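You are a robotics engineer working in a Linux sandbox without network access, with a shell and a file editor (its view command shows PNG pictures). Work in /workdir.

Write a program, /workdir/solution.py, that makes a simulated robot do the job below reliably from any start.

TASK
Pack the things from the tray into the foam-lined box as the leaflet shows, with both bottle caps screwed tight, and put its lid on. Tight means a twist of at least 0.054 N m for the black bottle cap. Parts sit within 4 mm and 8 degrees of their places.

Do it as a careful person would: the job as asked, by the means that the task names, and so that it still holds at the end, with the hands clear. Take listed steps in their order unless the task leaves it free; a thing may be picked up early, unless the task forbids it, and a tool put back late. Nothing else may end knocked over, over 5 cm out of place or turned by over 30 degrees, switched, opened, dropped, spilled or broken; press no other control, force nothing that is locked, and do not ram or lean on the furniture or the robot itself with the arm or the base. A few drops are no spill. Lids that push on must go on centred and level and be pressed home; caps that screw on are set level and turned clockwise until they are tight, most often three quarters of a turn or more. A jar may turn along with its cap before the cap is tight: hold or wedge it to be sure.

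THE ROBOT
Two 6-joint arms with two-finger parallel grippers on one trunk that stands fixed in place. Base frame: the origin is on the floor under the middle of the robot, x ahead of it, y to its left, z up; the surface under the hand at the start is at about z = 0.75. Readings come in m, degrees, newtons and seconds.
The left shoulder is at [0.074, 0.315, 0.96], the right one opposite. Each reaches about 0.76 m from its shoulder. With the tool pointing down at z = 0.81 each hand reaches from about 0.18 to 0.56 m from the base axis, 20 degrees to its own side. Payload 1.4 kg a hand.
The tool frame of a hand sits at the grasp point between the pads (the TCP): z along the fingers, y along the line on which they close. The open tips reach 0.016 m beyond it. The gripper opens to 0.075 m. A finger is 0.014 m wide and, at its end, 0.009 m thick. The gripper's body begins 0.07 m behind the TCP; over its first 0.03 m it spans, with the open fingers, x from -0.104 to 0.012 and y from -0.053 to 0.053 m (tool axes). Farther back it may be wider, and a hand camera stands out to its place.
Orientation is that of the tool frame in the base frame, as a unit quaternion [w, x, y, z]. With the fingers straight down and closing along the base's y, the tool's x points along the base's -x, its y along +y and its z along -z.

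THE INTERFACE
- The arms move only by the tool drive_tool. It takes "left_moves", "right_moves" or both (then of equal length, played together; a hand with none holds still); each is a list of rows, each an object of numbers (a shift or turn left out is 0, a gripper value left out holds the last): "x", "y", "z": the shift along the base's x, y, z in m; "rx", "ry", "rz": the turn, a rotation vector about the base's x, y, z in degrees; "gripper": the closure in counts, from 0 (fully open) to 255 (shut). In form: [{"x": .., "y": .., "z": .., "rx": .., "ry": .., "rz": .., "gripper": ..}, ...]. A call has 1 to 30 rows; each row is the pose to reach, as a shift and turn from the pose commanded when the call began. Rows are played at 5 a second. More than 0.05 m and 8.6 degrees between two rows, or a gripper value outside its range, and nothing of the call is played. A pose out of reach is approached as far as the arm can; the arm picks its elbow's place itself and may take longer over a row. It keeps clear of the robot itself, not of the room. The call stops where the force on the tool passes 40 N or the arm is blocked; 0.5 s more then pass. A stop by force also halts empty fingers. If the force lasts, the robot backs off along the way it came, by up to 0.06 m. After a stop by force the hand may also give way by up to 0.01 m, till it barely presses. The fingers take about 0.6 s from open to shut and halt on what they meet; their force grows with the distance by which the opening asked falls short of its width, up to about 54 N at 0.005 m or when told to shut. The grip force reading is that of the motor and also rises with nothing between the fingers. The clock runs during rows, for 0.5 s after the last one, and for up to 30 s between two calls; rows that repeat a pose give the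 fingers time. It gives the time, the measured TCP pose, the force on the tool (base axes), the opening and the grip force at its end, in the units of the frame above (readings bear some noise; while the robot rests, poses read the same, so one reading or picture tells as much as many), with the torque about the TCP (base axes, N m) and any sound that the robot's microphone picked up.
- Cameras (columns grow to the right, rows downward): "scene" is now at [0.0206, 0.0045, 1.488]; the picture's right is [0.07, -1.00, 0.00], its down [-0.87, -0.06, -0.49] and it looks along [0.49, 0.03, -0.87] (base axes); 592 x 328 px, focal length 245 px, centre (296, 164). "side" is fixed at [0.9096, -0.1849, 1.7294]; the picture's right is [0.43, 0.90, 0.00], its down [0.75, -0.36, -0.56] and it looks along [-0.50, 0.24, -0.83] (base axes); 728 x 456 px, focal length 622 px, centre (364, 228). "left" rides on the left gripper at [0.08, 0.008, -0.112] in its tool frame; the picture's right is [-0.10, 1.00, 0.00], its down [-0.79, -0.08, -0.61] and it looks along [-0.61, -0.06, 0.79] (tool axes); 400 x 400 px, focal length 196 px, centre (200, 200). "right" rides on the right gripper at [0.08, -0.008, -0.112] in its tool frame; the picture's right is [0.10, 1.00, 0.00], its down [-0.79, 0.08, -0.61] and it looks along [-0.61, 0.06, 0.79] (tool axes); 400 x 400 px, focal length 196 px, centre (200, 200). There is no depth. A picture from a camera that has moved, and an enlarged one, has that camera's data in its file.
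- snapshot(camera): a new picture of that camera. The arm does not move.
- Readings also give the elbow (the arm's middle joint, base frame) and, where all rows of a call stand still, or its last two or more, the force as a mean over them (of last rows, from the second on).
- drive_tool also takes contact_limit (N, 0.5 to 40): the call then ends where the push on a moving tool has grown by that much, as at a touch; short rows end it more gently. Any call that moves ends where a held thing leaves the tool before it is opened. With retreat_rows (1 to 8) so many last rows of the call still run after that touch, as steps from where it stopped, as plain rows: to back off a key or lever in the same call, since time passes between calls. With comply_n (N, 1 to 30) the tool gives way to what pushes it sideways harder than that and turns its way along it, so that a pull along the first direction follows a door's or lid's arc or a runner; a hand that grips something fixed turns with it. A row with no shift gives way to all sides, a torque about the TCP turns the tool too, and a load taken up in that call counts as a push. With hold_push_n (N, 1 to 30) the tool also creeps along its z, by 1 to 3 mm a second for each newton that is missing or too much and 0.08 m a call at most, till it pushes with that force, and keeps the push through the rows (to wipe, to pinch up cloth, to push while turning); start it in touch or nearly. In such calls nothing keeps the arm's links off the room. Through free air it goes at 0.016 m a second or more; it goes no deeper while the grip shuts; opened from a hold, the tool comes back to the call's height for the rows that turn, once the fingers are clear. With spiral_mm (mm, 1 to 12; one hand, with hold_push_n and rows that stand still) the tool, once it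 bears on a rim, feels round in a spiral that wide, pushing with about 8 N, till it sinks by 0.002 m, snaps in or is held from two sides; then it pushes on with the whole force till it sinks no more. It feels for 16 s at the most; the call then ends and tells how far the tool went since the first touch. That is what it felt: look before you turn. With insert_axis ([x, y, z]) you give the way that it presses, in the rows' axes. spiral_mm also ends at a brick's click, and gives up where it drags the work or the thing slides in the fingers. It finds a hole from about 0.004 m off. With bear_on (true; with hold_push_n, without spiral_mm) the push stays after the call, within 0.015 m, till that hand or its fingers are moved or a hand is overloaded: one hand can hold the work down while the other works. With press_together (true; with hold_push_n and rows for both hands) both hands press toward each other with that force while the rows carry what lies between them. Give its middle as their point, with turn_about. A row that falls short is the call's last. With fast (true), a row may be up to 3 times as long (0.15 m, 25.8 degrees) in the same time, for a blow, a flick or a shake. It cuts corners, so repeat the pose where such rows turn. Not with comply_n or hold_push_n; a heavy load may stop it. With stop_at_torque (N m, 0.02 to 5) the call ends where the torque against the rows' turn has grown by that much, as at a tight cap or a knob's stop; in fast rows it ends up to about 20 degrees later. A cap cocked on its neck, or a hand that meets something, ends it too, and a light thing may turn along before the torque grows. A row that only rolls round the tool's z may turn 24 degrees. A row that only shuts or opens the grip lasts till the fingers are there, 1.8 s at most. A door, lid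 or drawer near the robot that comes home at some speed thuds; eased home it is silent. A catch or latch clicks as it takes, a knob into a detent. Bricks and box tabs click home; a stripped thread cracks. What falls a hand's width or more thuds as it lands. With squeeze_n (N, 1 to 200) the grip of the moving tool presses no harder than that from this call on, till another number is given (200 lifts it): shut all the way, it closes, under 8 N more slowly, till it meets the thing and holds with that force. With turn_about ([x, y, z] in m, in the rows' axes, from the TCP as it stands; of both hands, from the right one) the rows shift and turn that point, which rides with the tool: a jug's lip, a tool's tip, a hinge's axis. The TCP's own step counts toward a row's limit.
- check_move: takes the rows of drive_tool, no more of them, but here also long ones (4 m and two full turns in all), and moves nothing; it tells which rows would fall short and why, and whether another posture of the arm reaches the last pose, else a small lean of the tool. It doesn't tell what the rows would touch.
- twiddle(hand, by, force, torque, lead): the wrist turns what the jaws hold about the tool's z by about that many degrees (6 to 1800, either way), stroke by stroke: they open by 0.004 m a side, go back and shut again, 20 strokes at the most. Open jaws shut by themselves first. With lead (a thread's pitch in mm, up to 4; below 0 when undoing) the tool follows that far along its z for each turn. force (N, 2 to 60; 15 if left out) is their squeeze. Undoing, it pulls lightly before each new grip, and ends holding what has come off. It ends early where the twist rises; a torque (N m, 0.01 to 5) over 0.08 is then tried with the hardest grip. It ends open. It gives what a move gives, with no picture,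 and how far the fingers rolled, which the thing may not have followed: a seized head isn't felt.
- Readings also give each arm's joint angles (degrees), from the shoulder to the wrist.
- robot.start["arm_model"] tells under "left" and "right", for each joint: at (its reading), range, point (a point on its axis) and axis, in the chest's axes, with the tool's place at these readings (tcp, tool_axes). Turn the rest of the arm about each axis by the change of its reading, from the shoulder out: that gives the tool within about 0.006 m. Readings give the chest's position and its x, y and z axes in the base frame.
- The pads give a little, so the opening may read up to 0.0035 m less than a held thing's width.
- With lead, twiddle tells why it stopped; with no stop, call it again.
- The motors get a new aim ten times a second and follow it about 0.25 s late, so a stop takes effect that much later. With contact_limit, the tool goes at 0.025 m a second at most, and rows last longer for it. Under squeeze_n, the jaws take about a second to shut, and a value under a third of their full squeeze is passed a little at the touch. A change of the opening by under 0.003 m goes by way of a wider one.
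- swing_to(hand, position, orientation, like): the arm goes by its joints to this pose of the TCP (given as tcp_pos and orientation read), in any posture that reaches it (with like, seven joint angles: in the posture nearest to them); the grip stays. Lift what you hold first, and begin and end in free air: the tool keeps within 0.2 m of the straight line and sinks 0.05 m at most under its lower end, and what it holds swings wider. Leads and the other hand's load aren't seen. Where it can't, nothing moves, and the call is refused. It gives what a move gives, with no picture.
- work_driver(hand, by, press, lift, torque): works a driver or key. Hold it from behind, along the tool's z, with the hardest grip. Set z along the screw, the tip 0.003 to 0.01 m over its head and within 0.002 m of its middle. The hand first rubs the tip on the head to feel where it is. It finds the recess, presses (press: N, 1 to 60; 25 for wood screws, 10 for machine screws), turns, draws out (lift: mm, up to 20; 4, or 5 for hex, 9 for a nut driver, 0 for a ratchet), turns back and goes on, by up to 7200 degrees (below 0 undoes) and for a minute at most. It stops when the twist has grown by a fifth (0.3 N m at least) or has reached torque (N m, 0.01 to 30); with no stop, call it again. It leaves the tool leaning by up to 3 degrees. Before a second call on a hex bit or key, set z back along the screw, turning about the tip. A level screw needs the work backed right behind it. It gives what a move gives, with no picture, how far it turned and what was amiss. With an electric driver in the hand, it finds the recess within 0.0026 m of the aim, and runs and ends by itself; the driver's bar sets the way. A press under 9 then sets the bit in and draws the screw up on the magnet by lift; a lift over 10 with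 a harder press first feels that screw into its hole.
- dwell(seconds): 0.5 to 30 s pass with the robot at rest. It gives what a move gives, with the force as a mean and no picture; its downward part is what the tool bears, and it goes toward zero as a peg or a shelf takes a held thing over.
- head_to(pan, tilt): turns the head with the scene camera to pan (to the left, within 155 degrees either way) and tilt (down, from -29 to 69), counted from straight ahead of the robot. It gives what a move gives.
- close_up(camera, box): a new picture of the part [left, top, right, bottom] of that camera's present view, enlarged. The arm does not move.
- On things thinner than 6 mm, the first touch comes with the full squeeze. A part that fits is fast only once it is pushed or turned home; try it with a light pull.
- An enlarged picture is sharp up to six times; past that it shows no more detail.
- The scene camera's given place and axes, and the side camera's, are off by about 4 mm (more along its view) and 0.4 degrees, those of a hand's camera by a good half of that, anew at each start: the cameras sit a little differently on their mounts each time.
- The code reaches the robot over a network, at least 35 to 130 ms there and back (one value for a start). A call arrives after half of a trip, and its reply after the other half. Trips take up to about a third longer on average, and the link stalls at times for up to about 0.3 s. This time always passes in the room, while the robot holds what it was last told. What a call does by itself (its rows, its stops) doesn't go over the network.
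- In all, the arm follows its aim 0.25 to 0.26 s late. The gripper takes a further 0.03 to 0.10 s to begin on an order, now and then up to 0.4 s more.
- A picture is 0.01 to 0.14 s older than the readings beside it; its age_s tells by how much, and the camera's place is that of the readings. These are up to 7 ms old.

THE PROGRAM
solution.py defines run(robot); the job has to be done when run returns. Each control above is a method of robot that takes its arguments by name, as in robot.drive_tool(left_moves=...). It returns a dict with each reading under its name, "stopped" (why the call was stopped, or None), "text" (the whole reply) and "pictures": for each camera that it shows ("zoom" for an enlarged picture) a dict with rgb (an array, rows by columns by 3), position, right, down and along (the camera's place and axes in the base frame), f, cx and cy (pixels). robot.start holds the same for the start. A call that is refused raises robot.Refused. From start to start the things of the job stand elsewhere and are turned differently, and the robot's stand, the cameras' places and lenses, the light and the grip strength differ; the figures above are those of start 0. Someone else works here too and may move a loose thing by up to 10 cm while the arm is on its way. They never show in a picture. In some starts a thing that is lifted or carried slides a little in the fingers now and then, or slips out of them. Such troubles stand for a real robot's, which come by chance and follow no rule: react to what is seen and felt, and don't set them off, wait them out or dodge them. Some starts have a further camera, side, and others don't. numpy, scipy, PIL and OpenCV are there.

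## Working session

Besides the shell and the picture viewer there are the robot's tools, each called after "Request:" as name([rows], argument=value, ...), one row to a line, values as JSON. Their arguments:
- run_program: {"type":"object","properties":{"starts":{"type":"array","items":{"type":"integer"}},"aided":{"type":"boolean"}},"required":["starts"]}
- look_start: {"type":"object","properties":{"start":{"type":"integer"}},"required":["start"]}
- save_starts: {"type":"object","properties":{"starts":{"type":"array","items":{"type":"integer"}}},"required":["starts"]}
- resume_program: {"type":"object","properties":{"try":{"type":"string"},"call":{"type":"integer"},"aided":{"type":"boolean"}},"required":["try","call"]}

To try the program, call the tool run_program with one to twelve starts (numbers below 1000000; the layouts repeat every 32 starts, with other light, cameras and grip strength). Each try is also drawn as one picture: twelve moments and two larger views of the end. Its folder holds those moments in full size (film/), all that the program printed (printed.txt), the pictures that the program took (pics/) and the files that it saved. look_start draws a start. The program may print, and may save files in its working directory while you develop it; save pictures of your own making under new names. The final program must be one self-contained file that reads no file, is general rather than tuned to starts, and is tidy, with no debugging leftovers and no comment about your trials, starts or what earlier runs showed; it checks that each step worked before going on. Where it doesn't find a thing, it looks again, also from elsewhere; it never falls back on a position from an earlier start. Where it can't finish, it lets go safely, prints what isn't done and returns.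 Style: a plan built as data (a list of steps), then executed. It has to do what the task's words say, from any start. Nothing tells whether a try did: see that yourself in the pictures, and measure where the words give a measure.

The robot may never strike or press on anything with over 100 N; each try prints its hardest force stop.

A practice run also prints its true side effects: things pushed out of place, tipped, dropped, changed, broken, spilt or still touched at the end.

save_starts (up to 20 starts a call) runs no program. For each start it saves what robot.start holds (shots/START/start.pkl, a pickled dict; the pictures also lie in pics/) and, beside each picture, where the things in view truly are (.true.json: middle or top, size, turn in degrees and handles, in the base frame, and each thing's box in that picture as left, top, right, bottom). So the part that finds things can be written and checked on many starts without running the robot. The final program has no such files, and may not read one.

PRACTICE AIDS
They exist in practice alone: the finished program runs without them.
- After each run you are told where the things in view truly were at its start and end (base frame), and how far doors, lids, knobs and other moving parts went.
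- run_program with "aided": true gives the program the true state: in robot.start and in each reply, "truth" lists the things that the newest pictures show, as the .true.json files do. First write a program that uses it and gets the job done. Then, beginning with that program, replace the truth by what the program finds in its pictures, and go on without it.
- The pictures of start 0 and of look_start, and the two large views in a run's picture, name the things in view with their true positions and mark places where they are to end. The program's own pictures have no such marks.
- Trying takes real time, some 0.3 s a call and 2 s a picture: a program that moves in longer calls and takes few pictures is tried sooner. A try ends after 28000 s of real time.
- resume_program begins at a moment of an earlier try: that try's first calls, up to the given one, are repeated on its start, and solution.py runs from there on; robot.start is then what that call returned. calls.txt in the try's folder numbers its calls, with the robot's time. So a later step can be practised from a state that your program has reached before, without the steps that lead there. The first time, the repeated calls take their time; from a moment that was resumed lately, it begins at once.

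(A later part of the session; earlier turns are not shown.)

```bash
cd /workdir; cat src/55_move.py src/60_plan.py
```

```text
def attitude(shoulder, x, y, z, lean, sideways, roll):
    """Tool poses at these points, leaning away from the shoulder and to the side, and rolled."""
    bearing = np.arctan2(y - shoulder[1, 3], x - shoulder[0, 3])
    return shift(x, y, z) @ turn(Z, bearing) @ turn(Y, -lean) @ turn(X, sideways) @ turn(Z, roll) @ POINT_DOWN


def subdivide(waypoints, pace=1.0):
    """Joint angles along straight legs between the waypoints, in steps that one row can take."""
    path = []
    for a, b in zip(waypoints, waypoints[1:]):
        steps = np.diff(forward(np.linspace(a, b, 21)), axis=0)
        shifts = np.linalg.norm(steps[:, :3, 3], axis=1).max() / 0.042
        turns = np.linalg.norm(steps[:, :3, :3], axis=(1, 2)).max() / np.sqrt(2) / (7.4 * DEG)
        path += list(np.linspace(a, b, int(20 * max(shifts, turns) / pace) + 2)[1:])


class Arm:
    """Moves one arm to true poses and takes pictures with its camera."""

    def __init__(self, robot, side):
        self.robot, self.side = robot, side
        self.lens = robot.start['pictures'][side]
        self.model = ArmModel(side, inverse(read_pose(robot.start, side)) @ camera_pose(self.lens))
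        self.aim = self.joints = read_joints(robot.start, side)
        self.heading = np.zeros(6)
        self.rest = np.array([55 if side == 'left' else -55, 4, 14, -33, 0, 0]) * DEG
        self.part = self.held = None    # what the hand carries, and its pose in the tool's frame
        self.taken = []                 # the poses in that frame at which it may have been taken
        self.mishaps = []               # tool poses at which something went wrong
        self.read(robot.start)

    def read(self, reply):
        motors, self.reading = read_joints(reply, self.side), read_pose(reply, self.side)
        self.joints = np.clip(self.joints, motors - PLAY, motors + PLAY)
        self.opening = reply[self.side + '_opening']
        self.force = np.array(reply[self.side + '_ft_force'])
        self.torque = np.array(reply[self.side + '_ft_torque'])
        self.text = reply['text']

    @property
    def tool(self):
        return self.model.tool(self.joints)

    @property
    def empty(self):
        """Whether the shut fingers have nothing between them."""
        return self.opening < 0.008

    def hand(self):
        return hand_solids(round(self.opening / MM))

    def send(self, rows, opening=None, **options):
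        """Plays rows of shifts and turns; gives the reason if the arm was stopped."""
        rows = [dict(zip(('x', 'y', 'z', 'rx', 'ry', 'rz'), map(float, row))) for row in rows]
        if opening is not None:
            rows[0]['gripper'] = float(np.clip(255 * (1 - opening / WIDEST), 0, 255))
        reply = self.robot.drive_tool(**{self.side + '_moves': rows}, **options)
        self.read(reply)
        return reply['stopped'] or ('out of reach' if 'out of reach' in reply['text'] else None)

    def drive(self, path, opening=None, gain=0.7, **options):
        """Takes the joints through the rows of a path; gives the reason if the arm was stopped.

        Each aim is set ahead by the joints' friction and play. By the gain, what is still missed goes into later aims.
        """
        if np.isnan(path).any():
            raise Trouble(f'the {self.side} arm cannot reach that far')
        for first in range(0, len(path), 26):
            part, headings = np.array(path[first:first + 26]), [self.heading]
            for step in np.diff([self.joints, *part], axis=0):
                headings.append(np.clip(headings[-1] + step / (0.12 * DEG), -1, 1))
            aims = part + (FRICTION + PLAY) * headings[1:]
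            before, poses = forward(self.aim), forward(subdivide([self.aim, *aims], 1.13))
            turns = to_step(poses @ inverse(before))[:, :3] / DEG
            stopped = self.send(np.c_[poses[:, :3, 3] - before[:3, 3], turns], opening, **options)
            if stopped:
                self.aim, self.heading = self.joints, np.zeros(6)
                return stopped
            self.aim, self.heading = aims[-1] + gain * (self.joints - part[-1]), headings[-1]
        return None

    def settle(self, tool, tolerance):
        """Corrects the arm until the tool is at a pose, asking less the longer it takes; tells whether it got there."""
        for slack in (1, 1, 1, 1.2, 1.4, 1.7, 2, 2.5, 3):
            distance, angle = gap(self.tool, tool)
            if distance + 0.05 * angle < slack * tolerance:
                return True
            self.drive(subdivide([self.joints, self.model.joints(tool)]), gain=0.6)
        return gap(self.tool, tool)[0] < 4 * tolerance

    def grip(self, opening, squeeze=200):
        self.send([np.zeros(6)], opening, squeeze_n=squeeze)

    def column(self, tool, height, step=0.02, **options):
        """Goes straight up or down to some height above a tool pose, and at once onto that line."""
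        now = self.tool[2, 3] - tool[2, 3]
        heights = np.linspace(now, height, int(abs(height - now) / step) + 2)[1:]
        path = self.model.joints(self.above(tool, np.r_[heights, height]))
        return self.drive(subdivide([self.joints, *path]), **options)

    def ease(self, tool, *heights):
        """Steps down toward a tool pose. As no joint has to turn back, the hand keeps well to its line."""
        for height in heights:
            way = self.tool[Z, 3] - tool[Z, 3] - height
            if way > 0.0015:
                self.column(tool, height, max(way / 3.5, 0.0015), gain=0.6)

    def rise(self):
        """Goes straight up from where the hand has worked, slowly at first."""
        tool = self.tool
        self.column(tool, 0.025, 0.01)
        self.column(tool, LIFT)
        self.settle(self.above(tool, LIFT), 0.004)

    def room(self, tools, obstacles, enough=0.03):
        """The clearance of the hand and its load at each of the tool poses."""
        room = clearance(self.hand(), tools, obstacles, enough)
        return np.minimum(room, clearance(self.part.shape.solids, tools @ self.held, obstacles, enough)) if self.part else room

    def above(self, tools, height):
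        """The tool poses raised by some height; where that is out of reach, leaning out just enough."""
        tools = shift(z=height) @ tools
        bearing = np.arctan2(*(tools[..., :2, 3] - self.model.shoulder[:2, 3]).T[::-1])
        pivot = shift(*tools[..., :3, 3].T) @ turn(Z, bearing)
        result = tools
        for lean in np.arange(1, 250 * np.max(height), 1.5) * DEG:
            short = (self.model.leeway(result, slice(1, 4)) < 3 * DEG) & (lean < 250 * DEG * np.asarray(height))
            if not short.any():
                break
            result = np.where(short[..., None, None], pivot @ turn(Y, -lean) @ inverse(pivot) @ tools, result)
        return result

    def raised(self, joints, level):
        """Joint angles that lift the tool to some level, if it is lower and that can be reached."""
        tool = self.model.tool(joints)
        tool = self.above(tool, max(level - tool[2, 3], 0))
        return self.model.joints(tool) if self.model.leeway(tool) > 0 else joints

    def travel(self, goal, obstacles, opening=None, margin=0.02):
        """Goes to a tool pose, or to given joint angles, by a way that is clear."""
        start, end = self.joints, goal if goal.ndim == 1 else self.model.joints(goal)
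        if np.isnan(end).any():
            raise Trouble('a pose is out of reach')
        ends = self.model.tool(np.array([start, end]))
        tucked = [np.r_[joints[0], self.rest[1:5], joints[5]] for joints in (start, end)]
        ways = [[]]
        for height in (0.89, 0.92, 0.96):
            up, over = self.raised(start, height), self.raised(end, height)
            ways += [[up], [over], [up, over]]
        ways += [[up, tucked[0], over], [up, tucked[1], over], [up, *tucked, over]]
        rooms = self.room(ends, obstacles)
        for slope, way in itertools.product((0.15, 0), ways):
            tools = self.model.tool(subdivide([start, *way, end], 0.4))
            needed = 0.8 * rooms - 1 * MM + slope * np.linalg.norm(tools[:, None, :3, 3] - ends[:, :3, 3], axis=2)
            if (self.room(tools, obstacles, margin) >= np.minimum(needed.min(1), margin)).all():
                stopped = self.drive(subdivide([start, *way, end, end]), opening)
                if stopped and gap(self.tool, ends[1])[0] > 0.01:
                    raise Trouble(f'the {self.side} arm was stopped: {stopped}')
                return
        raise Trouble(f'the {self.side} arm has no clear way')

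    def look(self, points=None, border=0.01):
        """A picture from the hand's camera, taken at rest; with points, enlarged to show them and a border."""
        for attempt in range(3):
            if attempt:
                self.send([np.zeros(6)])
            pose = self.tool @ self.model.camera_in_tool()
            if points is None:
                picture = self.robot.snapshot(camera=self.side)['pictures'][self.side]
            else:
                picture = self.robot.close_up(camera=self.side, box=self.frame(pose, points, border))['pictures']['zoom']
            if gap(self.reading, camera_pose(picture) @ inverse(self.model.mount))[0] < 2.2 * MM:
                break
        return View(picture, pose, [(self.tool, self.hand()[:10])])

    def frame(self, camera, points, border):
        whole = View(self.lens, camera)
        width = whole.rgb.shape[1]
        pixels = whole.project(points).clip(0, width)
        distance = np.linalg.norm(np.mean(points, 0) - camera[:3, 3])
        size = int(np.clip(np.ptp(pixels, axis=0).max() + 2 * border * whole.focal / distance, width / 5, width))
        left, top = np.clip((pixels.min(0) + pixels.max(0) - size) / 2, 0, width - size).astype(int).tolist()
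        return [left, top, left + size, top + size]

    def vantage(self, points, angles, heights, obstacles, margin, leeway, weights=1.0):
        """A tool pose with the given lean, sideways lean and roll from which the points show best."""
        middle = points.mean(0)
        offsets = np.arange(-0.33, 0.331, 0.03)
        x, y, z = (axis.ravel() for axis in np.meshgrid(middle[0] + offsets, middle[1] + offsets, heights))
        tools = attitude(self.model.shoulder, x, y, z, *(np.array(angles) * DEG))
        wrists = apply(tools, (-0.044, 0, -0.1663))[:, 0]
        ahead = np.linalg.norm(wrists[:, :2] - self.model.shoulder[:2, 3], axis=1) > 0.2
        tools = tools[(self.model.leeway(tools) > leeway) & ahead & (np.minimum(x, wrists[:, 0]) > 0.18)]
        cameras = tools @ self.model.camera_in_tool()
        local = apply(inverse(cameras), points)
        u, v = abs(local[..., 0] / local[..., 2]), local[..., 1] / local[..., 2]
        free = np.min([0.95 - u, v + 0.95, 0.35 - v, u - v - 0.2, local[..., 2]], 0)
        distance = np.linalg.norm(local, axis=2)
        steepness = (cameras[:, None, 2, 3] - points[:, 2]) / distance
        score = (np.clip(free / 0.15, 0, 1) * steepness ** 2 / np.sqrt(distance) * weights).sum(1)
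        best = np.argsort(-score)[:200]
        clear = best[(score[best] > 0) & (self.room(tools[best], obstacles, margin) >= margin)]
        return tools[clear[0]] if len(clear) else None


# ---------------------------------------------------------------- grasps and ways from place to place

LIFT = 0.09         # how far a hand goes straight up from a grasp, and comes straight down
FINGER_GAP = 0.004  # between each open finger and the part
LEAST_ROOM = 0.002  # between the hand and anything else
CARRY_COST = 2.0
HOLDS = {  # the width, depth and height of what the fingers may close on, in mm, if not the whole part
    'teal bottle': (24, 24, 52), 'brown bottle': (24, 24, 52), 'charger': (27, 27, 40), 'heater': (50, 27, 53),
    'adaptor': (60, 30, 46), 'red reel': (38, 18, 54), 'white reel': (38, 18, 54), 'green tube': (99, 18, 54),
    'white tube': (99, 18, 54), 'lid': (44, 14, 18)}
LOW_STYLES = {'cap': [(0, 0, 1.5, 0), (0, 0, -1.5, 0.5)], 'lid': [(0, 0, 5, 0), (0, 0, 2, 0.3)]}


@dataclass
class Grasps:
    tools: np.ndarray   # poses of the tool in the part's frame
    widths: np.ndarray
    costs: np.ndarray


@cache
def grasps_for(kind):
    """Ways to hold a part: across each of its axes, from all round, deep or shallow, in the middle or near a corner."""
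    shape = SHAPES[kind]
    size = np.array(HOLDS[kind]) * MM if kind in HOLDS else shape.size
    middle, half, rows = np.array([0, 0, size[Z] / 2]), np.minimum(size, shape.size) / 2, []
    if kind == 'lid':
        middle[Z] = shape.size[Z] - half[Z]
    for axis, sign, angle in itertools.product((X, Y, Z), (-1, 1), np.arange(-165, 181, 15) * DEG):
        if size[axis] > 0.067 or (axis == Z and kind in HOLDS):
            continue
        across = sign * np.eye(3)[axis]
        along = to_pose(np.r_[across * angle, 0, 0, 0])[:3, :3] @ ([0, 0, -1] if axis != Z else [0, -1, 0])
        tool = np.eye(4)
        tool[:3, :3] = np.c_[np.cross(across, along), across, along]
        side = -np.sign(along.round(3))
        main = side * (abs(along) > abs(along).max() - 1e-3) * ([1, 1, 1] if abs(along[Z]) < 0.1 else [0, 0, 1])
        top = side * [0, 0, 1] if abs(along[Z]) > 0.1 else main
        styles = [(top, 16, 10, 0), (top, 16, 6, 0.05), (top, 14, 3, 0.2), (side, 14, 7, 0.3), (side, 8, 3, 1.0)]
        for toward, inset, depth, cost in LOW_STYLES.get(kind, styles):
            point = middle + toward * np.maximum(half - inset * MM, 0)
            pose = shift(*(point + along * (depth - 16) * MM)) @ tool
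            rows.append((pose, size[axis], cost + (0 if axis == Y else 0.25) + (point[X] / 0.022) ** 2))
    if kind == 'cap':
        rows = [(turn(Z, yaw) @ pose, width, cost) for pose, width, cost in rows for yaw in np.arange(0, 180, 15) * DEG
                if abs(pose[Y, Y]) > 0.9 and pose[Z, Z] < -0.4]
    tools, widths, costs = map(np.array, zip(*rows))
    _, first = np.unique(tools.reshape(-1, 16).round(4), axis=0, return_index=True)
    hand, body = (hand_solids(24), shape.solids[:1]) if kind == 'lid' else (hand_solids(40)[8:], shape.solids)
    first = first[clearance(hand, tools[first], [(np.eye(4), body)]) > 3 * MM]
    return Grasps(tools[first], widths[first], costs[first])


@cache
def askew_grasps(kind):
    """Grasps for an upright part that is too far off for a square one: the fingers meet its faces at an angle."""
    square, shape = grasps_for(kind), SHAPES[kind]
    keep = (square.tools[:, 2, 2] < -0.4) & (abs(square.tools[:, 2, 1]) < 0.1) & (square.widths < 0.04)
    bases, rows = square.tools[keep], []
    size = np.minimum(np.array(HOLDS.get(kind, (999,) * 3)) * MM, shape.size)
    grid = np.meshgrid(*(np.linspace(-side / 2, side / 2, int(side / 0.004) + 2) for side in size))
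    body = np.stack(grid, -1).reshape(-1, 3) + [0, 0, size[Z] / 2]
    for twist, tilt in itertools.product((-30, -15, 0, 15, 30), (-40, -30, -20, -10, 0, 10, 20, 30, 40)):
        angle = np.hypot(twist, tilt)
        if not 0 < angle < 43:
            continue
        level = shift(*bases[:, :3, 3].T) @ turn(Z, np.arctan2(-bases[:, 0, 1], bases[:, 1, 1]))
        tools = level @ turn(Z, twist * DEG) @ turn(X, tilt * DEG) @ inverse(level) @ bases
        tools = tools @ shift(z=square.widths[keep] / 2 * np.tan(abs(tilt) * DEG))
        x, y, z = np.moveaxis(apply(inverse(tools), body), -1, 0)
        between = (x < 0.009) & (x > np.where(z > 0.005, -0.008, -0.05)) & (z < 0.017)
        low, high = np.where(between, y, 1).min(1), np.where(between, y, -1).max(1)
        good = (0.01 < high - low) & (high - low < WIDEST - 0.012)
        rows.append((tools[good] @ shift(y=(low + high)[good] / 2), np.ceil((high - low)[good] / 0.004 + 0.5) * 0.004,
                     square.costs[keep][good] + (angle / 25) ** 2))
    return Grasps(*map(np.concatenate, zip(*rows)))


def open_hand(width):
    return hand_solids(round(min(width + 2 * FINGER_GAP, WIDEST) / MM), True)


def reach_costs(arm, tools):
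    """What it costs to work at these tool poses, by their slant and reach alone; infinite where it can't be done."""
    slant = np.arccos(np.clip(-tools[..., 2, 2], -1, 1))
    camera_up = tools[..., 2, 0] > 0
    costs = np.full(slant.shape, np.inf)
    upright = (abs(tools[..., 2, 1]) < 0.72) & (slant < np.where(camera_up, 46, 76) * DEG)
    leeway = np.minimum(arm.model.leeway(tools[upright]), arm.model.leeway(shift(z=0.03) @ tools[upright]))
    strain = 3 * np.maximum(1 - leeway / (10 * DEG), 0) ** 2 + (slant[upright] / (50 * DEG)) ** 2 * (1 + camera_up[upright])
    costs[upright] = np.where(leeway > 1.5 * DEG, 0.5 * strain, np.inf)
    return costs


def station_costs(arm, pose, grasps, obstacles, least=LEAST_ROOM):
    """What it costs to take a part from a pose, or leave it there, with each grasp."""
    tools = pose @ grasps.tools
    costs = reach_costs(arm, tools)
    for width in np.unique(grasps.widths):
        index = np.flatnonzero(np.isfinite(costs) & (grasps.widths == width))
        room = np.full(len(index), 0.009)
        for height in (0, 0.012, 0.028, 0.05, LIFT):
            left = room > least
            if left.any():
                raised = arm.above(tools[index[left]], height)
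                room[left] = np.minimum(room[left], clearance(open_hand(width), raised, obstacles, 0.009))
                room[left] *= arm.model.leeway(raised) > 1 * DEG
        costs[index] += np.where(room > least, 2.5 * (1 - room / 0.009) ** 2, np.inf)
    for tool in arm.mishaps:
        costs += 3 * np.exp(-((tools - tool)[:, :3] ** 2).sum(1) @ [8, 8, 8, 2000])
    return costs


@dataclass
class Leg:
    """One carry: an arm takes a part by a grasp and leaves it at its place or, if not final, at a resting place."""
    arm: Arm
    grasp: np.ndarray
    width: float
    end: np.ndarray
    final: bool
    cost: float


def first_leg(arms, grasps, take, leave, ends, rests, obstacles, direct):
    """The first carry of the cheapest chain of carries that ends at one of the ends.

    Take and leave (for each end) are the costs for each arm and grasp. The resting places come as poses and costs,
    and are checked for room only once a chain uses them.
    """
    carry = CARRY_COST + np.tile(grasps.costs, len(arms))
    if not np.isfinite(take).any() or not np.isfinite(leave).any():
        return None
    stops, checked = np.full((1, len(carry)), np.inf), set()
    if not direct or (take + carry + leave.min(0)).min() > 2.1 * CARRY_COST:
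        poses, prices = rests()
        stops = np.concatenate([reach_costs(arm, poses[:, None] @ grasps.tools) for arm in arms], 1)
        stops = np.vstack([stops + prices[:, None] / 2, np.full(len(carry), np.inf)]).astype(np.float32)
    for _ in range(250):
        levels = [carry + leave.min(0)]  # what is still to pay with a part in hand and so many stops ahead
        totals = [take + levels[0] + (0 if direct else np.inf)]
        while len(levels) < 4 and np.min(totals) > 1.1 * CARRY_COST * (len(levels) + 1):
            levels.append(carry + (stops + (stops + levels[-1]).min(1)[:, None]).min(0))
            totals.append(take + levels[-1])
        count, first = np.unravel_index(np.argmin(totals), np.shape(totals))
        if not np.isfinite(totals[count][first]):
            return None
        chain, held = [], first
        for level in levels[:count][::-1]:
            chain.append(int((stops[:, held] + (stops + level).min(1)).argmin()))
            held = (stops[chain[-1]] + level).argmin()
        if checked.issuperset(chain):
            arm, index = divmod(first, len(grasps.tools))
            end = poses[chain[0]] if chain else ends[leave[:, first].argmin()]
            return Leg(arms[arm], grasps.tools[index], grasps.widths[index], end, not chain, totals[count][first])
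        for k in set(chain) - checked:
            stops[k] = np.concatenate([station_costs(arm, poses[k], grasps, obstacles) for arm in arms]) + prices[k] / 2
            checked.add(k)
    return None


def postures(shape):
    """The ways in which a part can rest on a flat surface, upright first."""
    result = []
    for tip in (np.eye(4), turn(X, np.pi / 2), turn(Y, np.pi / 2)):
        corners = np.vstack([apply(tip, solid.corners) - [0, 0, solid.radius] for solid in shape.solids])
        result.append(shift(*-apply(tip, shape.middle)[0, :2], -corners[:, 2].min()) @ tip)
    return result


def resting_places(shape, surface, half, obstacles, upright):
    """Free poses on a level surface of the given half sizes, and what each costs for being near other things."""
    xs, ys = (axis.ravel() for axis in np.meshgrid(*(np.linspace(0.012 - side, side - 0.012, 21) for side in half)))
    places = surface @ shift(xs, ys)
    free = clearance([drum(2, 9, 60)], places, obstacles, 0.07)
    kept = []
    for i in np.argsort(-free.round(3) - 0.1 * np.hypot(xs, ys), kind='stable'):
        if free[i] > 0.02 and all(np.hypot(xs[i] - xs[k], ys[i] - ys[k]) > 0.03 for k in kept):
            kept.append(i)
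    poses = np.concatenate([(places[kept][:, None] @ turn(Z, np.arange(0, 360 if k else 180, 15) * DEG) @ posture)
                            .reshape(-1, 4, 4) for k, posture in enumerate(postures(shape)[:1 if upright else 3])])
    room = clearance([block(*shape.size[:2] / MM, 0, shape.size[Z] / MM)], poses, obstacles, 0.04)
    good = (abs(apply(inverse(surface) @ poses, shape.corners)[..., :2]) < half).all((1, 2)) & (room > 0.012)
    return poses[good], 1.5 * (1 - room[good] / 0.04) ** 2


def squared(held, kind, part):
    """How a part sits in the tool's frame once the fingers have centred it and turned it some of the way square."""
    pads, axis = np.array([0, 0, 0.01]), abs(held[Y, :3]).argmax()
    across = unit(held[:3, :2] @ held[Y, :2]) if kind == 'cap' and axis != Z else held[:3, axis] * np.sign(held[Y, axis])
    offset = across * (across @ (apply(held, SHAPES[kind].middle)[0] - pads))
    twist = unit(np.cross(across, [0, 1, 0])) * np.arccos(min(across[Y], 1))
    return shift(*pads) @ to_pose(np.r_[twist * part, 0, 0, 0]) @ shift(*-pads - offset) @ held
```

```bash
cd /workdir; cat src/62_find.py src/70_job.py | head -330
```

```text
# ---------------------------------------------------------------- finding parts

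PAINTS = {  # brightness, red over green and yellow over blue, as logarithms against the tray's grey; spread of brightness
    'teal': (-0.45, -0.65, -0.3, 0.4), 'brown': (-0.8, 0.33, 0.3, 0.3), 'blue': (-0.25, -0.33, -0.72, 0.45),
    'pink': (0, 0.34, 0.14, 0.45), 'orange': (-0.25, 0.47, 0.95, 0.4), 'red': (-0.5, 0.78, 0.45, 0.35),
    'green': (-0.25, -0.22, 0.3, 0.35), 'yellow': (0, 0.12, 0.88, 0.45), 'purple': (-0.1, 0.21, -0.25, 0.45),
    'beige': (-0.05, 0.17, 0.38, 0.45), 'black': (-1, 0, 0, 0.3), 'white': (0.5, 0, 0.04, 0.2),
    'tray': (0, 0, 0, 0.2), 'table': (-0.27, 0.21, 0.73, 0.25)}
COLOURS = {
    'battery': ['blue'], 'teal bottle': ['teal'], 'red reel': ['red'], 'cotton buds': ['purple'], 'soap': ['pink'],
    'charger': ['orange'], 'green tube': ['green'], 'plasters': ['yellow'], 'thread': ['beige'], 'brown bottle': ['brown'],
    'adaptor': ['black'], 'heater': ['white'], 'white reel': ['patterned'], 'white tube': ['patterned'],
    'cap': ['black']}
OPPONENTS = np.array([[1, 1, 1], [3, -3, 0], [1.5, 1.5, -3]]) / 3
SEARCH_CELL = 4 * MM
SLICES = np.array([10, 30, 45, 62]) * MM   # heights over the ground at which colours are sought


def tones(view):
    return cv2.transform(np.log(cv2.GaussianBlur(view.rgb.astype(np.float32), (0, 0), 0.8) + 8), OPPONENTS)


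def tone_of(views, points, paint):
    """How grey shows in the views, judged by a surface of a known paint."""
    points = points.reshape(-1, 3)
    seen = np.concatenate([sample(tones(view), view.project(points)[None])[0][view.sees(points)] for view in views])
    return np.median(seen, 0) - PAINTS[paint][:3]


def paint_maps(view, grey):
    """For each paint, how likely each pixel is to show it."""
    image, maps = tones(view) - np.float32(grey), {}
    for name, (*tone, scatter) in PAINTS.items():
        sigma = np.r_[scatter, 0.04 + 0.17 * np.abs(tone[1:]) + 0.04 * np.hypot(*tone[1:])]
        strain = cv2.transform(np.square((image - np.float32(tone)) / np.float32(sigma)), np.ones((1, 3)))
        maps[name] = (1 + strain / 8) ** -6
    total = sum(maps.values()) + 0.01
    maps = {name: likelihood / total for name, likelihood in maps.items()}
    detail = cv2.GaussianBlur(abs(image[..., 0] - cv2.GaussianBlur(image[..., 0], (0, 0), 1.5)), (0, 0), 3)
    maps['patterned'] = (maps['black'] + maps['tray'] + maps['white']) * detail ** 2 / (detail ** 2 + 0.025 ** 2)
    return maps


class Search:
    """Seeks parts in a set of views, over a grid of points on which they may rest."""

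    def __init__(self, views, grey, ground):
        self.views, self.ground = views, ground
        self.edges = [edge_maps(view.contrast, 1.2) for view in views]
        self.paints = [paint_maps(view, grey) for view in views]
        self.slices = [ground.reshape(-1, 3) + [0, 0, height] for height in SLICES]
        self.open = [[view.sees(points) / self.distance(view, points) ** 2 for view in views] for points in self.slices]
        self.known, self.room = [], np.ones(ground.shape[:2])
        solid = cv2.GaussianBlur(np.maximum(self.votes(['table'], 0), ground[..., Z] > TABLE_Z + 1 * MM), (0, 0), 2)
        self.solid = np.minimum(maximum_filter(solid, 17) / 0.4, 1)

    @staticmethod
    def distance(view, points):
        return np.linalg.norm(points - view.pose[:3, 3], axis=-1)

    def exclude(self, pose, solids):
        """Takes a known thing, and what it hides, out of the search."""
        self.known.append((pose, solids))
        for points, weights in zip(self.slices, self.open):
            local = apply(inverse(pose), points)
            for view, weight in zip(self.views, weights):
                weight[hidden(local, apply(inverse(pose), view.pose[:3, 3])[0], solids, 2 * MM)] = 0
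        for solid in solids:
            outside = abs(apply(inverse(pose), self.ground + [0, 0, SLICES[0]]) - solid.middle) - solid.half
            self.room = np.minimum(self.room, np.linalg.norm(np.maximum(outside, 0), axis=2))

    def colour(self, paints, i, points):
        pixels = self.views[i].project(points)
        return sum(sample(self.paints[i][paint], pixels) for paint in paints)

    def votes(self, paints, layer):
        """For each ground point, how far the views agree on these paints in one of the slices."""
        points, weights = self.slices[layer].reshape(self.ground.shape), np.reshape(self.open[layer], (-1, *self.room.shape))
        return sum(weight * self.colour(paints, i, points) for i, weight in enumerate(weights)) / (weights.sum(0) + 15)

    def spots(self, kind, height):
        """The ground points over which the kind's colours stand out up to some height, best first."""
        blur = np.linalg.norm(SHAPES[kind].size[:2]) / SEARCH_CELL / 6
        votes = np.mean([self.votes(COLOURS[kind], layer) for layer in np.flatnonzero(SLICES < height)], 0)
        votes = cv2.GaussianBlur(votes, (0, 0), blur) - cv2.GaussianBlur(votes, (0, 0), 5 + 2 * blur)
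        return [self.ground[j, i] for j, i in peaks(votes * self.solid * np.minimum(self.room / 0.022, 1), 10, 7)]

    def scan(self, kind, spot, posture, turns):
        """The likeliest poses of a part near a spot, in one posture."""
        shape = SHAPES[kind]
        reach = 3 + int(np.linalg.norm(shape.size) / 0.022)
        steps = np.arange(-reach, reach + 1) * 3 * MM
        offsets = np.array([(x, y, 0) for x in steps for y in steps])[:, None]
        yaws = np.linspace(0, turns * np.pi, 1 + int(turns * (6 + np.linalg.norm(shape.size) / 0.009)), endpoint=False)
        poses, scores = shift(*spot) @ turn(Z, yaws) @ posture, np.zeros((len(yaws), len(offsets)))
        for i in self.nearest(spot, 5):
            view = self.views[i]
            for pose, score in zip(poses, scores):
                edges = visible_edges(shape, pose, view)
                points, along, worth = (column[::1 + len(edges[0]) // 50] for column in edges)
                if len(points) > 5:
                    layers = direction_bins(edge_geometry(points, along, pose, view)[1])
                    x, y = view.project(apply(pose, points) + offsets).round().astype(int).clip(0, len(view.rgb) - 1).T
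                    score += worth @ self.edges[i][layers[:, None], y, x] / (worth.sum() + 5)
                    inner = apply(pose, 0.7 * points[::3] + 0.3 * shape.middle)
                    score += 0.15 * self.colour(COLOURS[kind], i, inner + offsets).mean(1)
        return [shift(steps[a], steps[b]) @ poses[k] for k, a, b in peaks(scores.reshape(-1, len(steps), len(steps)), 2, 3)]

    def nearest(self, spot, count):
        """The views that show the most around a spot."""
        points = spot + np.array([(x, y, z) for x in (-0.01, 0.01) for y in (-0.01, 0.01) for z in (0.015, 0.045)])
        worth = np.array([view.sees(points, self.known).sum() / self.distance(view, spot) for view in self.views])
        return [i for i in np.argsort(-worth)[:count] if worth[i] > 0]

    def judge(self, kind, pose, tilt):
        """Fits a part near a pose and gives a mark for its edges and colours."""
        shape, chosen = SHAPES[kind], self.nearest(pose[:3, 3], 7)
        sigma = lever(inverse(pose) @ shift(*pose[:3, 3])) @ spread((tilt, tilt, 6), (4, 4, 0.7 + tilt / 3))
        found = refine(shape, pose, [self.views[i] for i in chosen], sigma, 3 * MM, self.known)
        inner, colours = apply(found.pose, 0.7 * shape.points[::5] + 0.3 * shape.middle), [np.zeros(5)]
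        colours += [self.colour(COLOURS[kind], i, inner[None])[0][self.views[i].sees(inner, self.known)] for i in chosen]
        overlap = -clearance(shape.solids, found.pose, self.known, 0.001)[0]
        return (found.support * found.count / (found.count + 15) + 0.3 * np.concatenate(colours).mean()
                - (overlap > 0.004)), found.pose

    def best(self, kind, lying, phantoms):
        """The mark and the pose of the likeliest part of a kind, other than the phantoms."""
        shape, found = SHAPES[kind], []
        turns = 0 if kind == 'cap' and not lying else 1 + lying

        def around(spot, stances):
            for stance in stances:
                for guess in self.scan(kind, spot, stance, turns):
                    mark, pose = self.judge(kind, guess, 3 if lying else 0.1)
                    false = any(other.kind == kind and gap(other.pose, pose)[0] < 0.008 for other in phantoms)
                    found.append((mark - false, pose, spot[Z], stance))
            return max(found, key=lambda one: one[0])

        for count, spot in enumerate(self.spots(kind, 0.02 if lying else shape.size[Z])):
            mark, pose, level, stance = around(spot, postures(shape)[1:] if lying else [np.eye(4)])
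            if mark > 0.8 - 0.01 * count:
                break
        return around(np.r_[apply(pose, shape.middle)[0, :2], level], [stance])[:2]


# ---------------------------------------------------------------- what is where

CALIBRATION_ANGLES = [  # lean, sideways lean and roll of the tool, in degrees, for the left arm
    (15, 0, 0), (20, 12, -45), (15, -15, -90), (30, 15, -100), (35, -12, -30), (12, 18, 20), (30, -10, 60),
    (15, 12, 100), (8, -18, 85), (45, 0, 10)]
SURVEY_ANGLES = [(0, 0, 0), (10, 0, -90), (10, 0, 90), (25, 0, 0), (30, 0, -70), (30, 0, 70), (5, 0, -110),
                 (5, 0, 110), (40, 0, 20), (10, 0, -40), (10, 0, 40), (40, 0, -20)]
FACING = np.arange(-125, -54, 2.5) * DEG    # how the box may be turned, or its opposite
SURVEY_CHANGES = [(0, 0, 0), (5, 12, -15), (8, -12, 15)]  # so that each survey looks from elsewhere than the last


class Lost(Trouble):
    """Something is not where it was."""


@dataclass(eq=False)
class Part:
    kind: str
    pose: np.ndarray
    place: str = None   # the name of its place in the box, once it is there
    turned: float = 0   # for a cap: how far it has been screwed on

    @property
    def shape(self):
        return SHAPES[self.kind]

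    @property
    def body(self):
        return self.pose, self.shape.solids

    @property
    def corners(self):
        return apply(self.pose, self.shape.corners)

    def doubt(self, turns_deg, shifts_mm):
        """A spread about and along the base's axes."""
        return lever(inverse(self.pose) @ shift(*self.pose[:3, 3])) @ spread(turns_deg, shifts_mm)


def on_table(pose):
    return standing(*pose[:2, 3], TABLE_Z, yaw_of(pose))


def grid(frame, xs, ys, step):
    """Points that cover a rectangle in a frame's plane."""
    x, y = np.meshgrid(np.arange(*xs, step), np.arange(*ys, step))
    return apply(frame, np.dstack([x, y, 0 * x]))


class Bench:
    """The arms, and what is known of the things on the table."""

    def __init__(self, robot):
        self.robot = robot
        self.arms = {side: Arm(robot, side) for side in ('left', 'right')}
        self.box = self.tray = self.lid = None
        self.lid_place = None   # where the lid lay on the table
        self.false_boxes = []
        self.parts = []
        self.phantoms = []  # what was taken for a part and turned out to be none
        self.surveys = 0
        self.fixed = [(shift(0.5, 0, TABLE_Z), [block(1500, 2500, -100, 0)])]

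    def holder(self):
        return next((arm for arm in self.arms.values() if arm.part), None)

    def holder_of(self, part):
        return next((arm for arm in self.arms.values() if arm.part is part), None)

    def loose(self, kind=None):
        """The parts that are neither packed nor held."""
        return [part for part in self.parts if not part.place and not self.holder_of(part) and kind in (None, part.kind)]

    def packed(self, place):
        return next((part for part in self.parts if part.place == place), None)

    def missing(self):
        """The kind of each part that has not been found."""
        wanted = Counter(place.kind for place in PLACES.values()) - Counter(part.kind for part in self.parts)
        return [kind for kind in COLOURS for _ in range(wanted[kind])]

    def obstacles(self, *without):
        """All that is known to stand about."""
        without += tuple(arm.part for arm in self.arms.values())
        things = [(self.box, box_shape().solids), (self.tray, TRAY_SOLIDS)]
        things += [part.body for part in self.parts if part not in without]
        return self.fixed + [(pose, solids) for pose, solids in things if pose is not None]

    def blockers(self, *without):
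        """All that is known to block a view."""
        held = [(arm.tool @ arm.held, arm.part.shape.solids) for arm in self.arms.values() if arm.part not in (None, *without)]
        return self.obstacles(*without)[len(self.fixed):] + held

    def surroundings(self):
        """The obstacles for long moves, which keep above whatever may stand on the table unseen."""
        return self.obstacles() + [(shift(0.5, 0, TABLE_Z), [block(1500, 2500, 0, 80)])]

    def park(self, *arms):
        for arm in arms or self.arms.values():
            if abs(arm.joints - arm.rest).max() > 3 * DEG:
                arm.travel(arm.rest, self.surroundings())

    def call(self, arm):
        """Makes room for an arm."""
        self.park(*(other for other in self.arms.values() if other is not arm))
        return arm

    # ------------------------------------------------------------ the box, the tray and the lid

    def overview(self, camera):
        self.park()
        return View(self.robot.snapshot(camera=camera)['pictures'][camera])

    def spot(self, shape, views, middle, reach, yaws, other_than=()):
        """Finds a large thing that stands level, within some reach of a point."""
        guesses = [guess for view in views for guess in sweep(shape, view, middle, reach, yaws, 4 * MM, 6)]
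        fits = [refine(shape, guess, views, spread((0, 0, 5), (20, 20, 3)), 4 * MM) for guess in guesses]
        found = max(fits, key=lambda one: one.support * one.count / (one.count + 50)
                    - any(np.less(gap(one.pose, pose), (0.02, 10 * DEG)).all() for pose in other_than))
        LOG('spot', round(found.support, 2), found.count, found.pose[:3, 3], yaw_of(found.pose) / DEG)
        return found

    def prepare(self):
        """Finds the box and the tray with a fixed camera, and calibrates both arms against the box."""
        shape, sightings = box_shape(spacing=6), []
        for camera in ('scene', 'side'):
            if camera in self.robot.start['pictures'] and all(found.support < 0.7 for found, *_ in sightings):
                view = self.overview(camera)
                found = self.spot(shape, [view], (0.42, -0.05, TABLE_Z), (0.25, 0.35), np.r_[FACING, FACING + np.pi], self.false_boxes)
                sightings.append((found, camera, view))
        found, camera, view = max(sightings, key=lambda sighting: sighting[0].support)
        self.box = on_table(found.pose)
        self.tray = on_table(self.spot(TRAY, [view], self.box[:3, 3] + [0.05, 0.33, 0], (0.15, 0.13), np.arange(-15, 16, 1.5) * DEG).pose)
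        behind = apply(self.box, BOX.corners)[:, X].max()
        leaflet = shift(behind, self.tray[Y, 3] - 0.18, TABLE_Z) @ turn(Y, 25 * DEG)
        self.fixed[1:] = [(leaflet, [block(400, 500, 0, 320, x=200, y=-250)])]
        for side in ('right', 'left'):
            good = self.calibrate(self.arms[side])
            again = refine(shape, found.pose, [self.overview(camera)], spread(0.05, 0.3), 1 * MM)
            LOG('still', round(found.support, 2), round(again.support, 2))
            if again.support < found.support - 0.07:
                raise Lost('the box was moved')
            if not good:
                self.false_boxes = [self.box]
                raise Trouble(f'the {side} camera has not seen enough of the box')

    def look_about(self, arm, middle):
        """Pictures from a hand's camera of what lies round a point."""
        return self.tour(arm, grid(shift(*middle), (-0.18, 0.181), (-0.18, 0.181), 0.06).reshape(-1, 3) + [0, 0, 0.04], 3)

    def find_lid(self):
        """Finds the lid on the table: near its last place or, at first, on the right of the box."""
        middle = self.lid_place[:3, 3] if self.lid else self.box[:3, 3] - [0, 0.35, 0]
        found = self.spot(LID, self.look_about(self.arms['right'], middle), middle, (0.2, 0.2), np.arange(-180, 0, 2.5) * DEG)
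        if found.support < 0.5:
            raise Trouble('the lid was not found')
        if not self.lid:
            self.lid = Part('lid', None)
            self.parts.append(self.lid)
        self.lid.pose = self.lid_place = on_table(found.pose)

    def follow_box(self):
        """Finds the box anew; tells whether it has been moved."""
        views = self.look_about(self.arms['left' if self.arms['right'].part else 'right'], self.box[:3, 3])
        found = self.spot(self.box_edges(6), views, self.box[:3, 3], (0.14, 0.14), yaw_of(self.box) + np.arange(-45, 46, 2.5) * DEG)
        LOG('follow', D(self.box, found.pose))
        if found.support < 0.5:
            raise Trouble('the box was not found')
        before = self.box
        self.move_box(on_table(found.pose))
        return gap(before, self.box)[0] > 0.008

    def box_edges(self, spacing):
        return box_shape(frozenset(part.place for part in self.parts), spacing)

    def move_box(self, pose):
        for part in self.parts:
            if part.place:
                part.pose = pose @ inverse(self.box) @ part.pose
        self.box = pose

    def fit_box(self, views, near, sigma):
        """The box's pose as it shows round a pose near which the hand is to work."""
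        found = fit(self.box_edges(3), self.box, views, lever(inverse(self.box) @ near) @ sigma, self.blockers()[1:])
        LOG(' box', round(found.support, 2), found.count, D(near, found.pose @ inverse(self.box) @ near))
```

```bash
cd /workdir; cat src/62_find.py src/70_job.py | tail -n +331
```

```text
        [SHOW(view, box_shape(), found.pose) for view in views]
        if found.count > 25 and found.support < 0.6:
            raise Lost('the box is not where it was')
        return found.pose

    def check_box(self, views, near, sigma):
        self.move_box(self.fit_box(views, near, sigma))

    def calibrate(self, arm):
        """Learns how far an arm's readings are off, from pictures of the box; tells whether enough of them agree."""
        self.call(arm).model = ArmModel(arm.side, arm.model.mount)
        mirror = np.array([1, 1, 1] if arm.side == 'left' else [1, -1, -1])
        points = apply(self.box, [(x * MM, y * MM, FOAM_TOP * MM) for x, y, *_ in POCKETS.values()])
        misfits = np.zeros(0)
        for angles in CALIBRATION_ANGLES:
            doubt = 1 / (1 + len(misfits))
            tool = arm.vantage(points, mirror * angles, 0.875 + 0.075 * doubt + np.array([0, 0.03, 0.06]),
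                               self.surroundings(), 0.03 + 0.05 * doubt, (4 + 12 * doubt) * DEG)
            if tool is None:
                continue
            arm.travel(tool, self.surroundings(), opening=0, margin=0.03 + 0.03 * doubt)
            view = arm.look()
            found = align(box_shape(), self.box, view, int(15 + 45 * doubt))
            if found.support > 0.55:
                arm.model.learn(arm.joints, view.pose, found, self.box)
                misfits = arm.model.solve()
        LOG('cal', arm.side, misfits.round(1))
        return (misfits < 2).sum() >= 6

    # ------------------------------------------------------------ the parts

    def tour(self, arm, points, count):
        """Pictures from several sides that between them show the points."""
        views, need = [], np.ones(len(points))
        for angles in np.array(SURVEY_ANGLES[:count]) + SURVEY_CHANGES[self.surveys % len(SURVEY_CHANGES)]:
            tool = self.call(arm).vantage(points, angles, [0.87, 0.9, 0.93], self.surroundings(), 0.025, 4 * DEG, need)
            if tool is not None:
                arm.travel(tool, self.surroundings(), opening=0)
                views.append(arm.look())
                views[-1].blockers += [(arm.tool @ arm.held, arm.part.shape.solids)] if arm.part else []
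                near = np.linalg.norm(points - views[-1].pose[:3, 3], axis=1) < 0.36
                need[views[-1].sees(points) & near] *= 0.35
        return views

    def ground(self, points):
        """The points, put on what lies under them."""
        heights = np.full(points.shape[:-1], TABLE_Z)
        for pose, half, height in ((self.tray, TRAY.high, TRAY_FLOOR), (self.lid.pose, LID.high, LID_TOP),
                                   (self.box, BOX.high, FOAM_TOP)):
            heights[(abs(apply(inverse(pose), points)) < half)[..., :2].all(-1)] = TABLE_Z + height * MM
        return np.concatenate([points[..., :2], heights[..., None]], -1)

    def survey(self):
        """Makes sure of the parts that are known and seeks the others: about the tray, then the box, then the lid."""
        left, right = self.arms.values()
        area = self.tray, (-0.22, 0.33), (-0.19, 0.31)
        views = self.tour(left, grid(*area, 0.06).reshape(-1, 3) + [0.03, 0.03, 0.03], 12)
        self.place_tray(views)
        grey = tone_of(views, grid(self.tray, (-0.16, 0.16), (-0.14, 0.14), 0.01), 'tray')
        self.seek(left, views, grey, area, [(self.box, BOX.solids)])
        if self.missing():
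            area = self.box, (-0.22, 0.22), (-0.2, 0.2)
            views = self.tour(left, grid(*area, 0.06).reshape(-1, 3) + [0, 0, 0.03], 9)
            self.seek(left, views, grey, area, [(self.box, box_shape().solids)])
        if self.missing() or any(part is not self.lid and part.pose[Y, 3] < self.box[Y, 3] for part in self.loose()):
            area = self.lid.pose, (-0.25, 0.25), (-0.2, 0.2)
            views = self.tour(right, grid(*area, 0.06).reshape(-1, 3) + [0, 0, 0.03], 9)
            grey = tone_of(views, grid(self.lid.pose @ shift(z=LID_TOP * MM), (-0.13, 0.13), (-0.09, 0.09), 0.01), 'white')
            self.seek(right, views, grey, area, [(self.box, BOX.solids)])
        self.surveys, self.phantoms = self.surveys + 1, []
        if self.missing():
            raise Trouble('not found: ' + ', '.join(self.missing()))

    def place_tray(self, views):
        fits = []
        for x, y in ((0, 0), (0.035, 0), (-0.035, 0), (0, 0.035), (0, -0.035), (0.07, 0), (-0.07, 0)):
            fits.append(fit(TRAY, self.tray @ shift(x, y), views, spread((0.1, 0.1, 1.5), (12, 12, 1)), self.blockers()[2:]))
            LOG('tray', round(fits[-1].support, 2), fits[-1].count, D(self.tray, fits[-1].pose))
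            if fits[-1].support > 0.72:
                break
        self.tray = on_table(max(fits, key=lambda found: found.support).pose)

    def seek(self, arm, views, grey, area, known):
        """Forgets the loose parts that the views show to be gone, and adds the missing ones that they show."""
        for part in self.loose():
            found = self.glance(part, [view for view in views if Search.distance(view, part.pose[:3, 3]) < 0.4])
            if found.count > 60 and found.support < 0.45:
                LOG('gone', part.kind, found.support, found.count)
                self.forget(part)
        if not self.missing():
            return
        search = Search(views, grey, self.ground(grid(*area, SEARCH_CELL)))
        for body in known + [part.body for part in self.parts if not self.holder_of(part)]:
            search.exclude(*body)
        for sure in (True, False, False):
            for kind in self.missing():
                mark, pose = search.best(kind, False, self.phantoms)
                if mark < 0.8 and not sure:
                    mark, pose = max((mark, pose), search.best(kind, True, self.phantoms), key=lambda one: one[0])
                LOG('seek', kind, sure, round(mark, 2), pose[:3, 3], pose[2, 2].round(1))
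                part = Part(kind, pose)
                if mark > 0.8 or (mark > 0.6 and not sure and self.confirm(arm, part)):
                    self.parts.append(part)
                    search.exclude(*part.body)

    def study(self, arm, part):
        """Enlarged pictures of a part from three sides."""
        views = []
        for angles in SURVEY_ANGLES[:6]:
            tool = self.call(arm).vantage(part.corners, angles, [0.87, 0.9, 0.93], self.surroundings(), 0.025, 4 * DEG)
            if tool is not None and len(views) < 3:
                arm.travel(tool, self.surroundings())
                views.append(arm.look(part.corners, 0.02))
        return views

    def confirm(self, arm, part):
        """Whether pictures from close by show a part that may be there."""
        views = self.study(arm, part)
        found = fit(part.shape, part.pose, views, part.doubt((1, 1, 4), (3, 3, 1)), self.blockers())
        LOG('confirm', part.kind, round(found.support, 2), found.count, D(part.pose, found.pose))
        if found.support < 0.5:
            self.phantoms.append(part)
            return False
        part.pose = found.pose
        return True

    def glance(self, part, views):
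        return refine(part.shape, part.pose, views, part.doubt((0.3, 0.3, 1.5), (2, 2, 1)), 2 * MM, self.blockers(part))

    def sight(self, arm, part, turns_deg, shifts_mm, border=0.01):
        """Looks at a part where it rests and brings its pose up to date, unless it is hidden."""
        view = arm.look(part.corners, border)
        found = fit(part.shape, part.pose, [view], part.doubt(turns_deg, shifts_mm), self.blockers(part))
        LOG(' sight', round(found.support, 2), found.count, D(part.pose, found.pose))
        SHOW(view, part.shape, found.pose)
        if found.support > 0.36 and found.count > 15:
            part.pose = found.pose
        elif found.count > 30:
            self.forget(part)
            raise Lost(f'the {part.kind} is not where it was')

    def forget(self, part):
        """Leaves a part to be sought anew."""
        if part is not self.lid and not part.place:
            self.parts.remove(part)

    def check_around(self, arm):
        """Makes sure that the things under a hand, which it must keep clear of, have not been moved."""
        view = arm.look()
        found = refine(self.box_edges(4), self.box, [view], spread(0.5, 3), 3 * MM, self.blockers()[1:])
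        LOG(' around box', round(found.support, 2), found.count)
        if found.count > 100 and found.support < 0.4:
            raise Lost('the box is not where it was')
        for part in self.loose():
            if np.linalg.norm(part.pose[:2, 3] - arm.tool[:2, 3]) < 0.2:
                found = self.glance(part, [view])
                if found.count > 25 and found.support < 0.45:
                    wide = found.support
                    view_of_it = arm.look(part.corners, 0.02)
                    found = fit(part.shape, part.pose, [view_of_it], part.doubt((0.5, 0.5, 3), (3, 3, 2)), self.blockers(part))
                    LOG(' around', part.kind, round(wide, 2), round(found.support, 2), found.count)
                    if found.count > 25 and found.support < 0.33:
                        self.forget(part)
                        raise Lost(f'the {part.kind} is not where it was')
```

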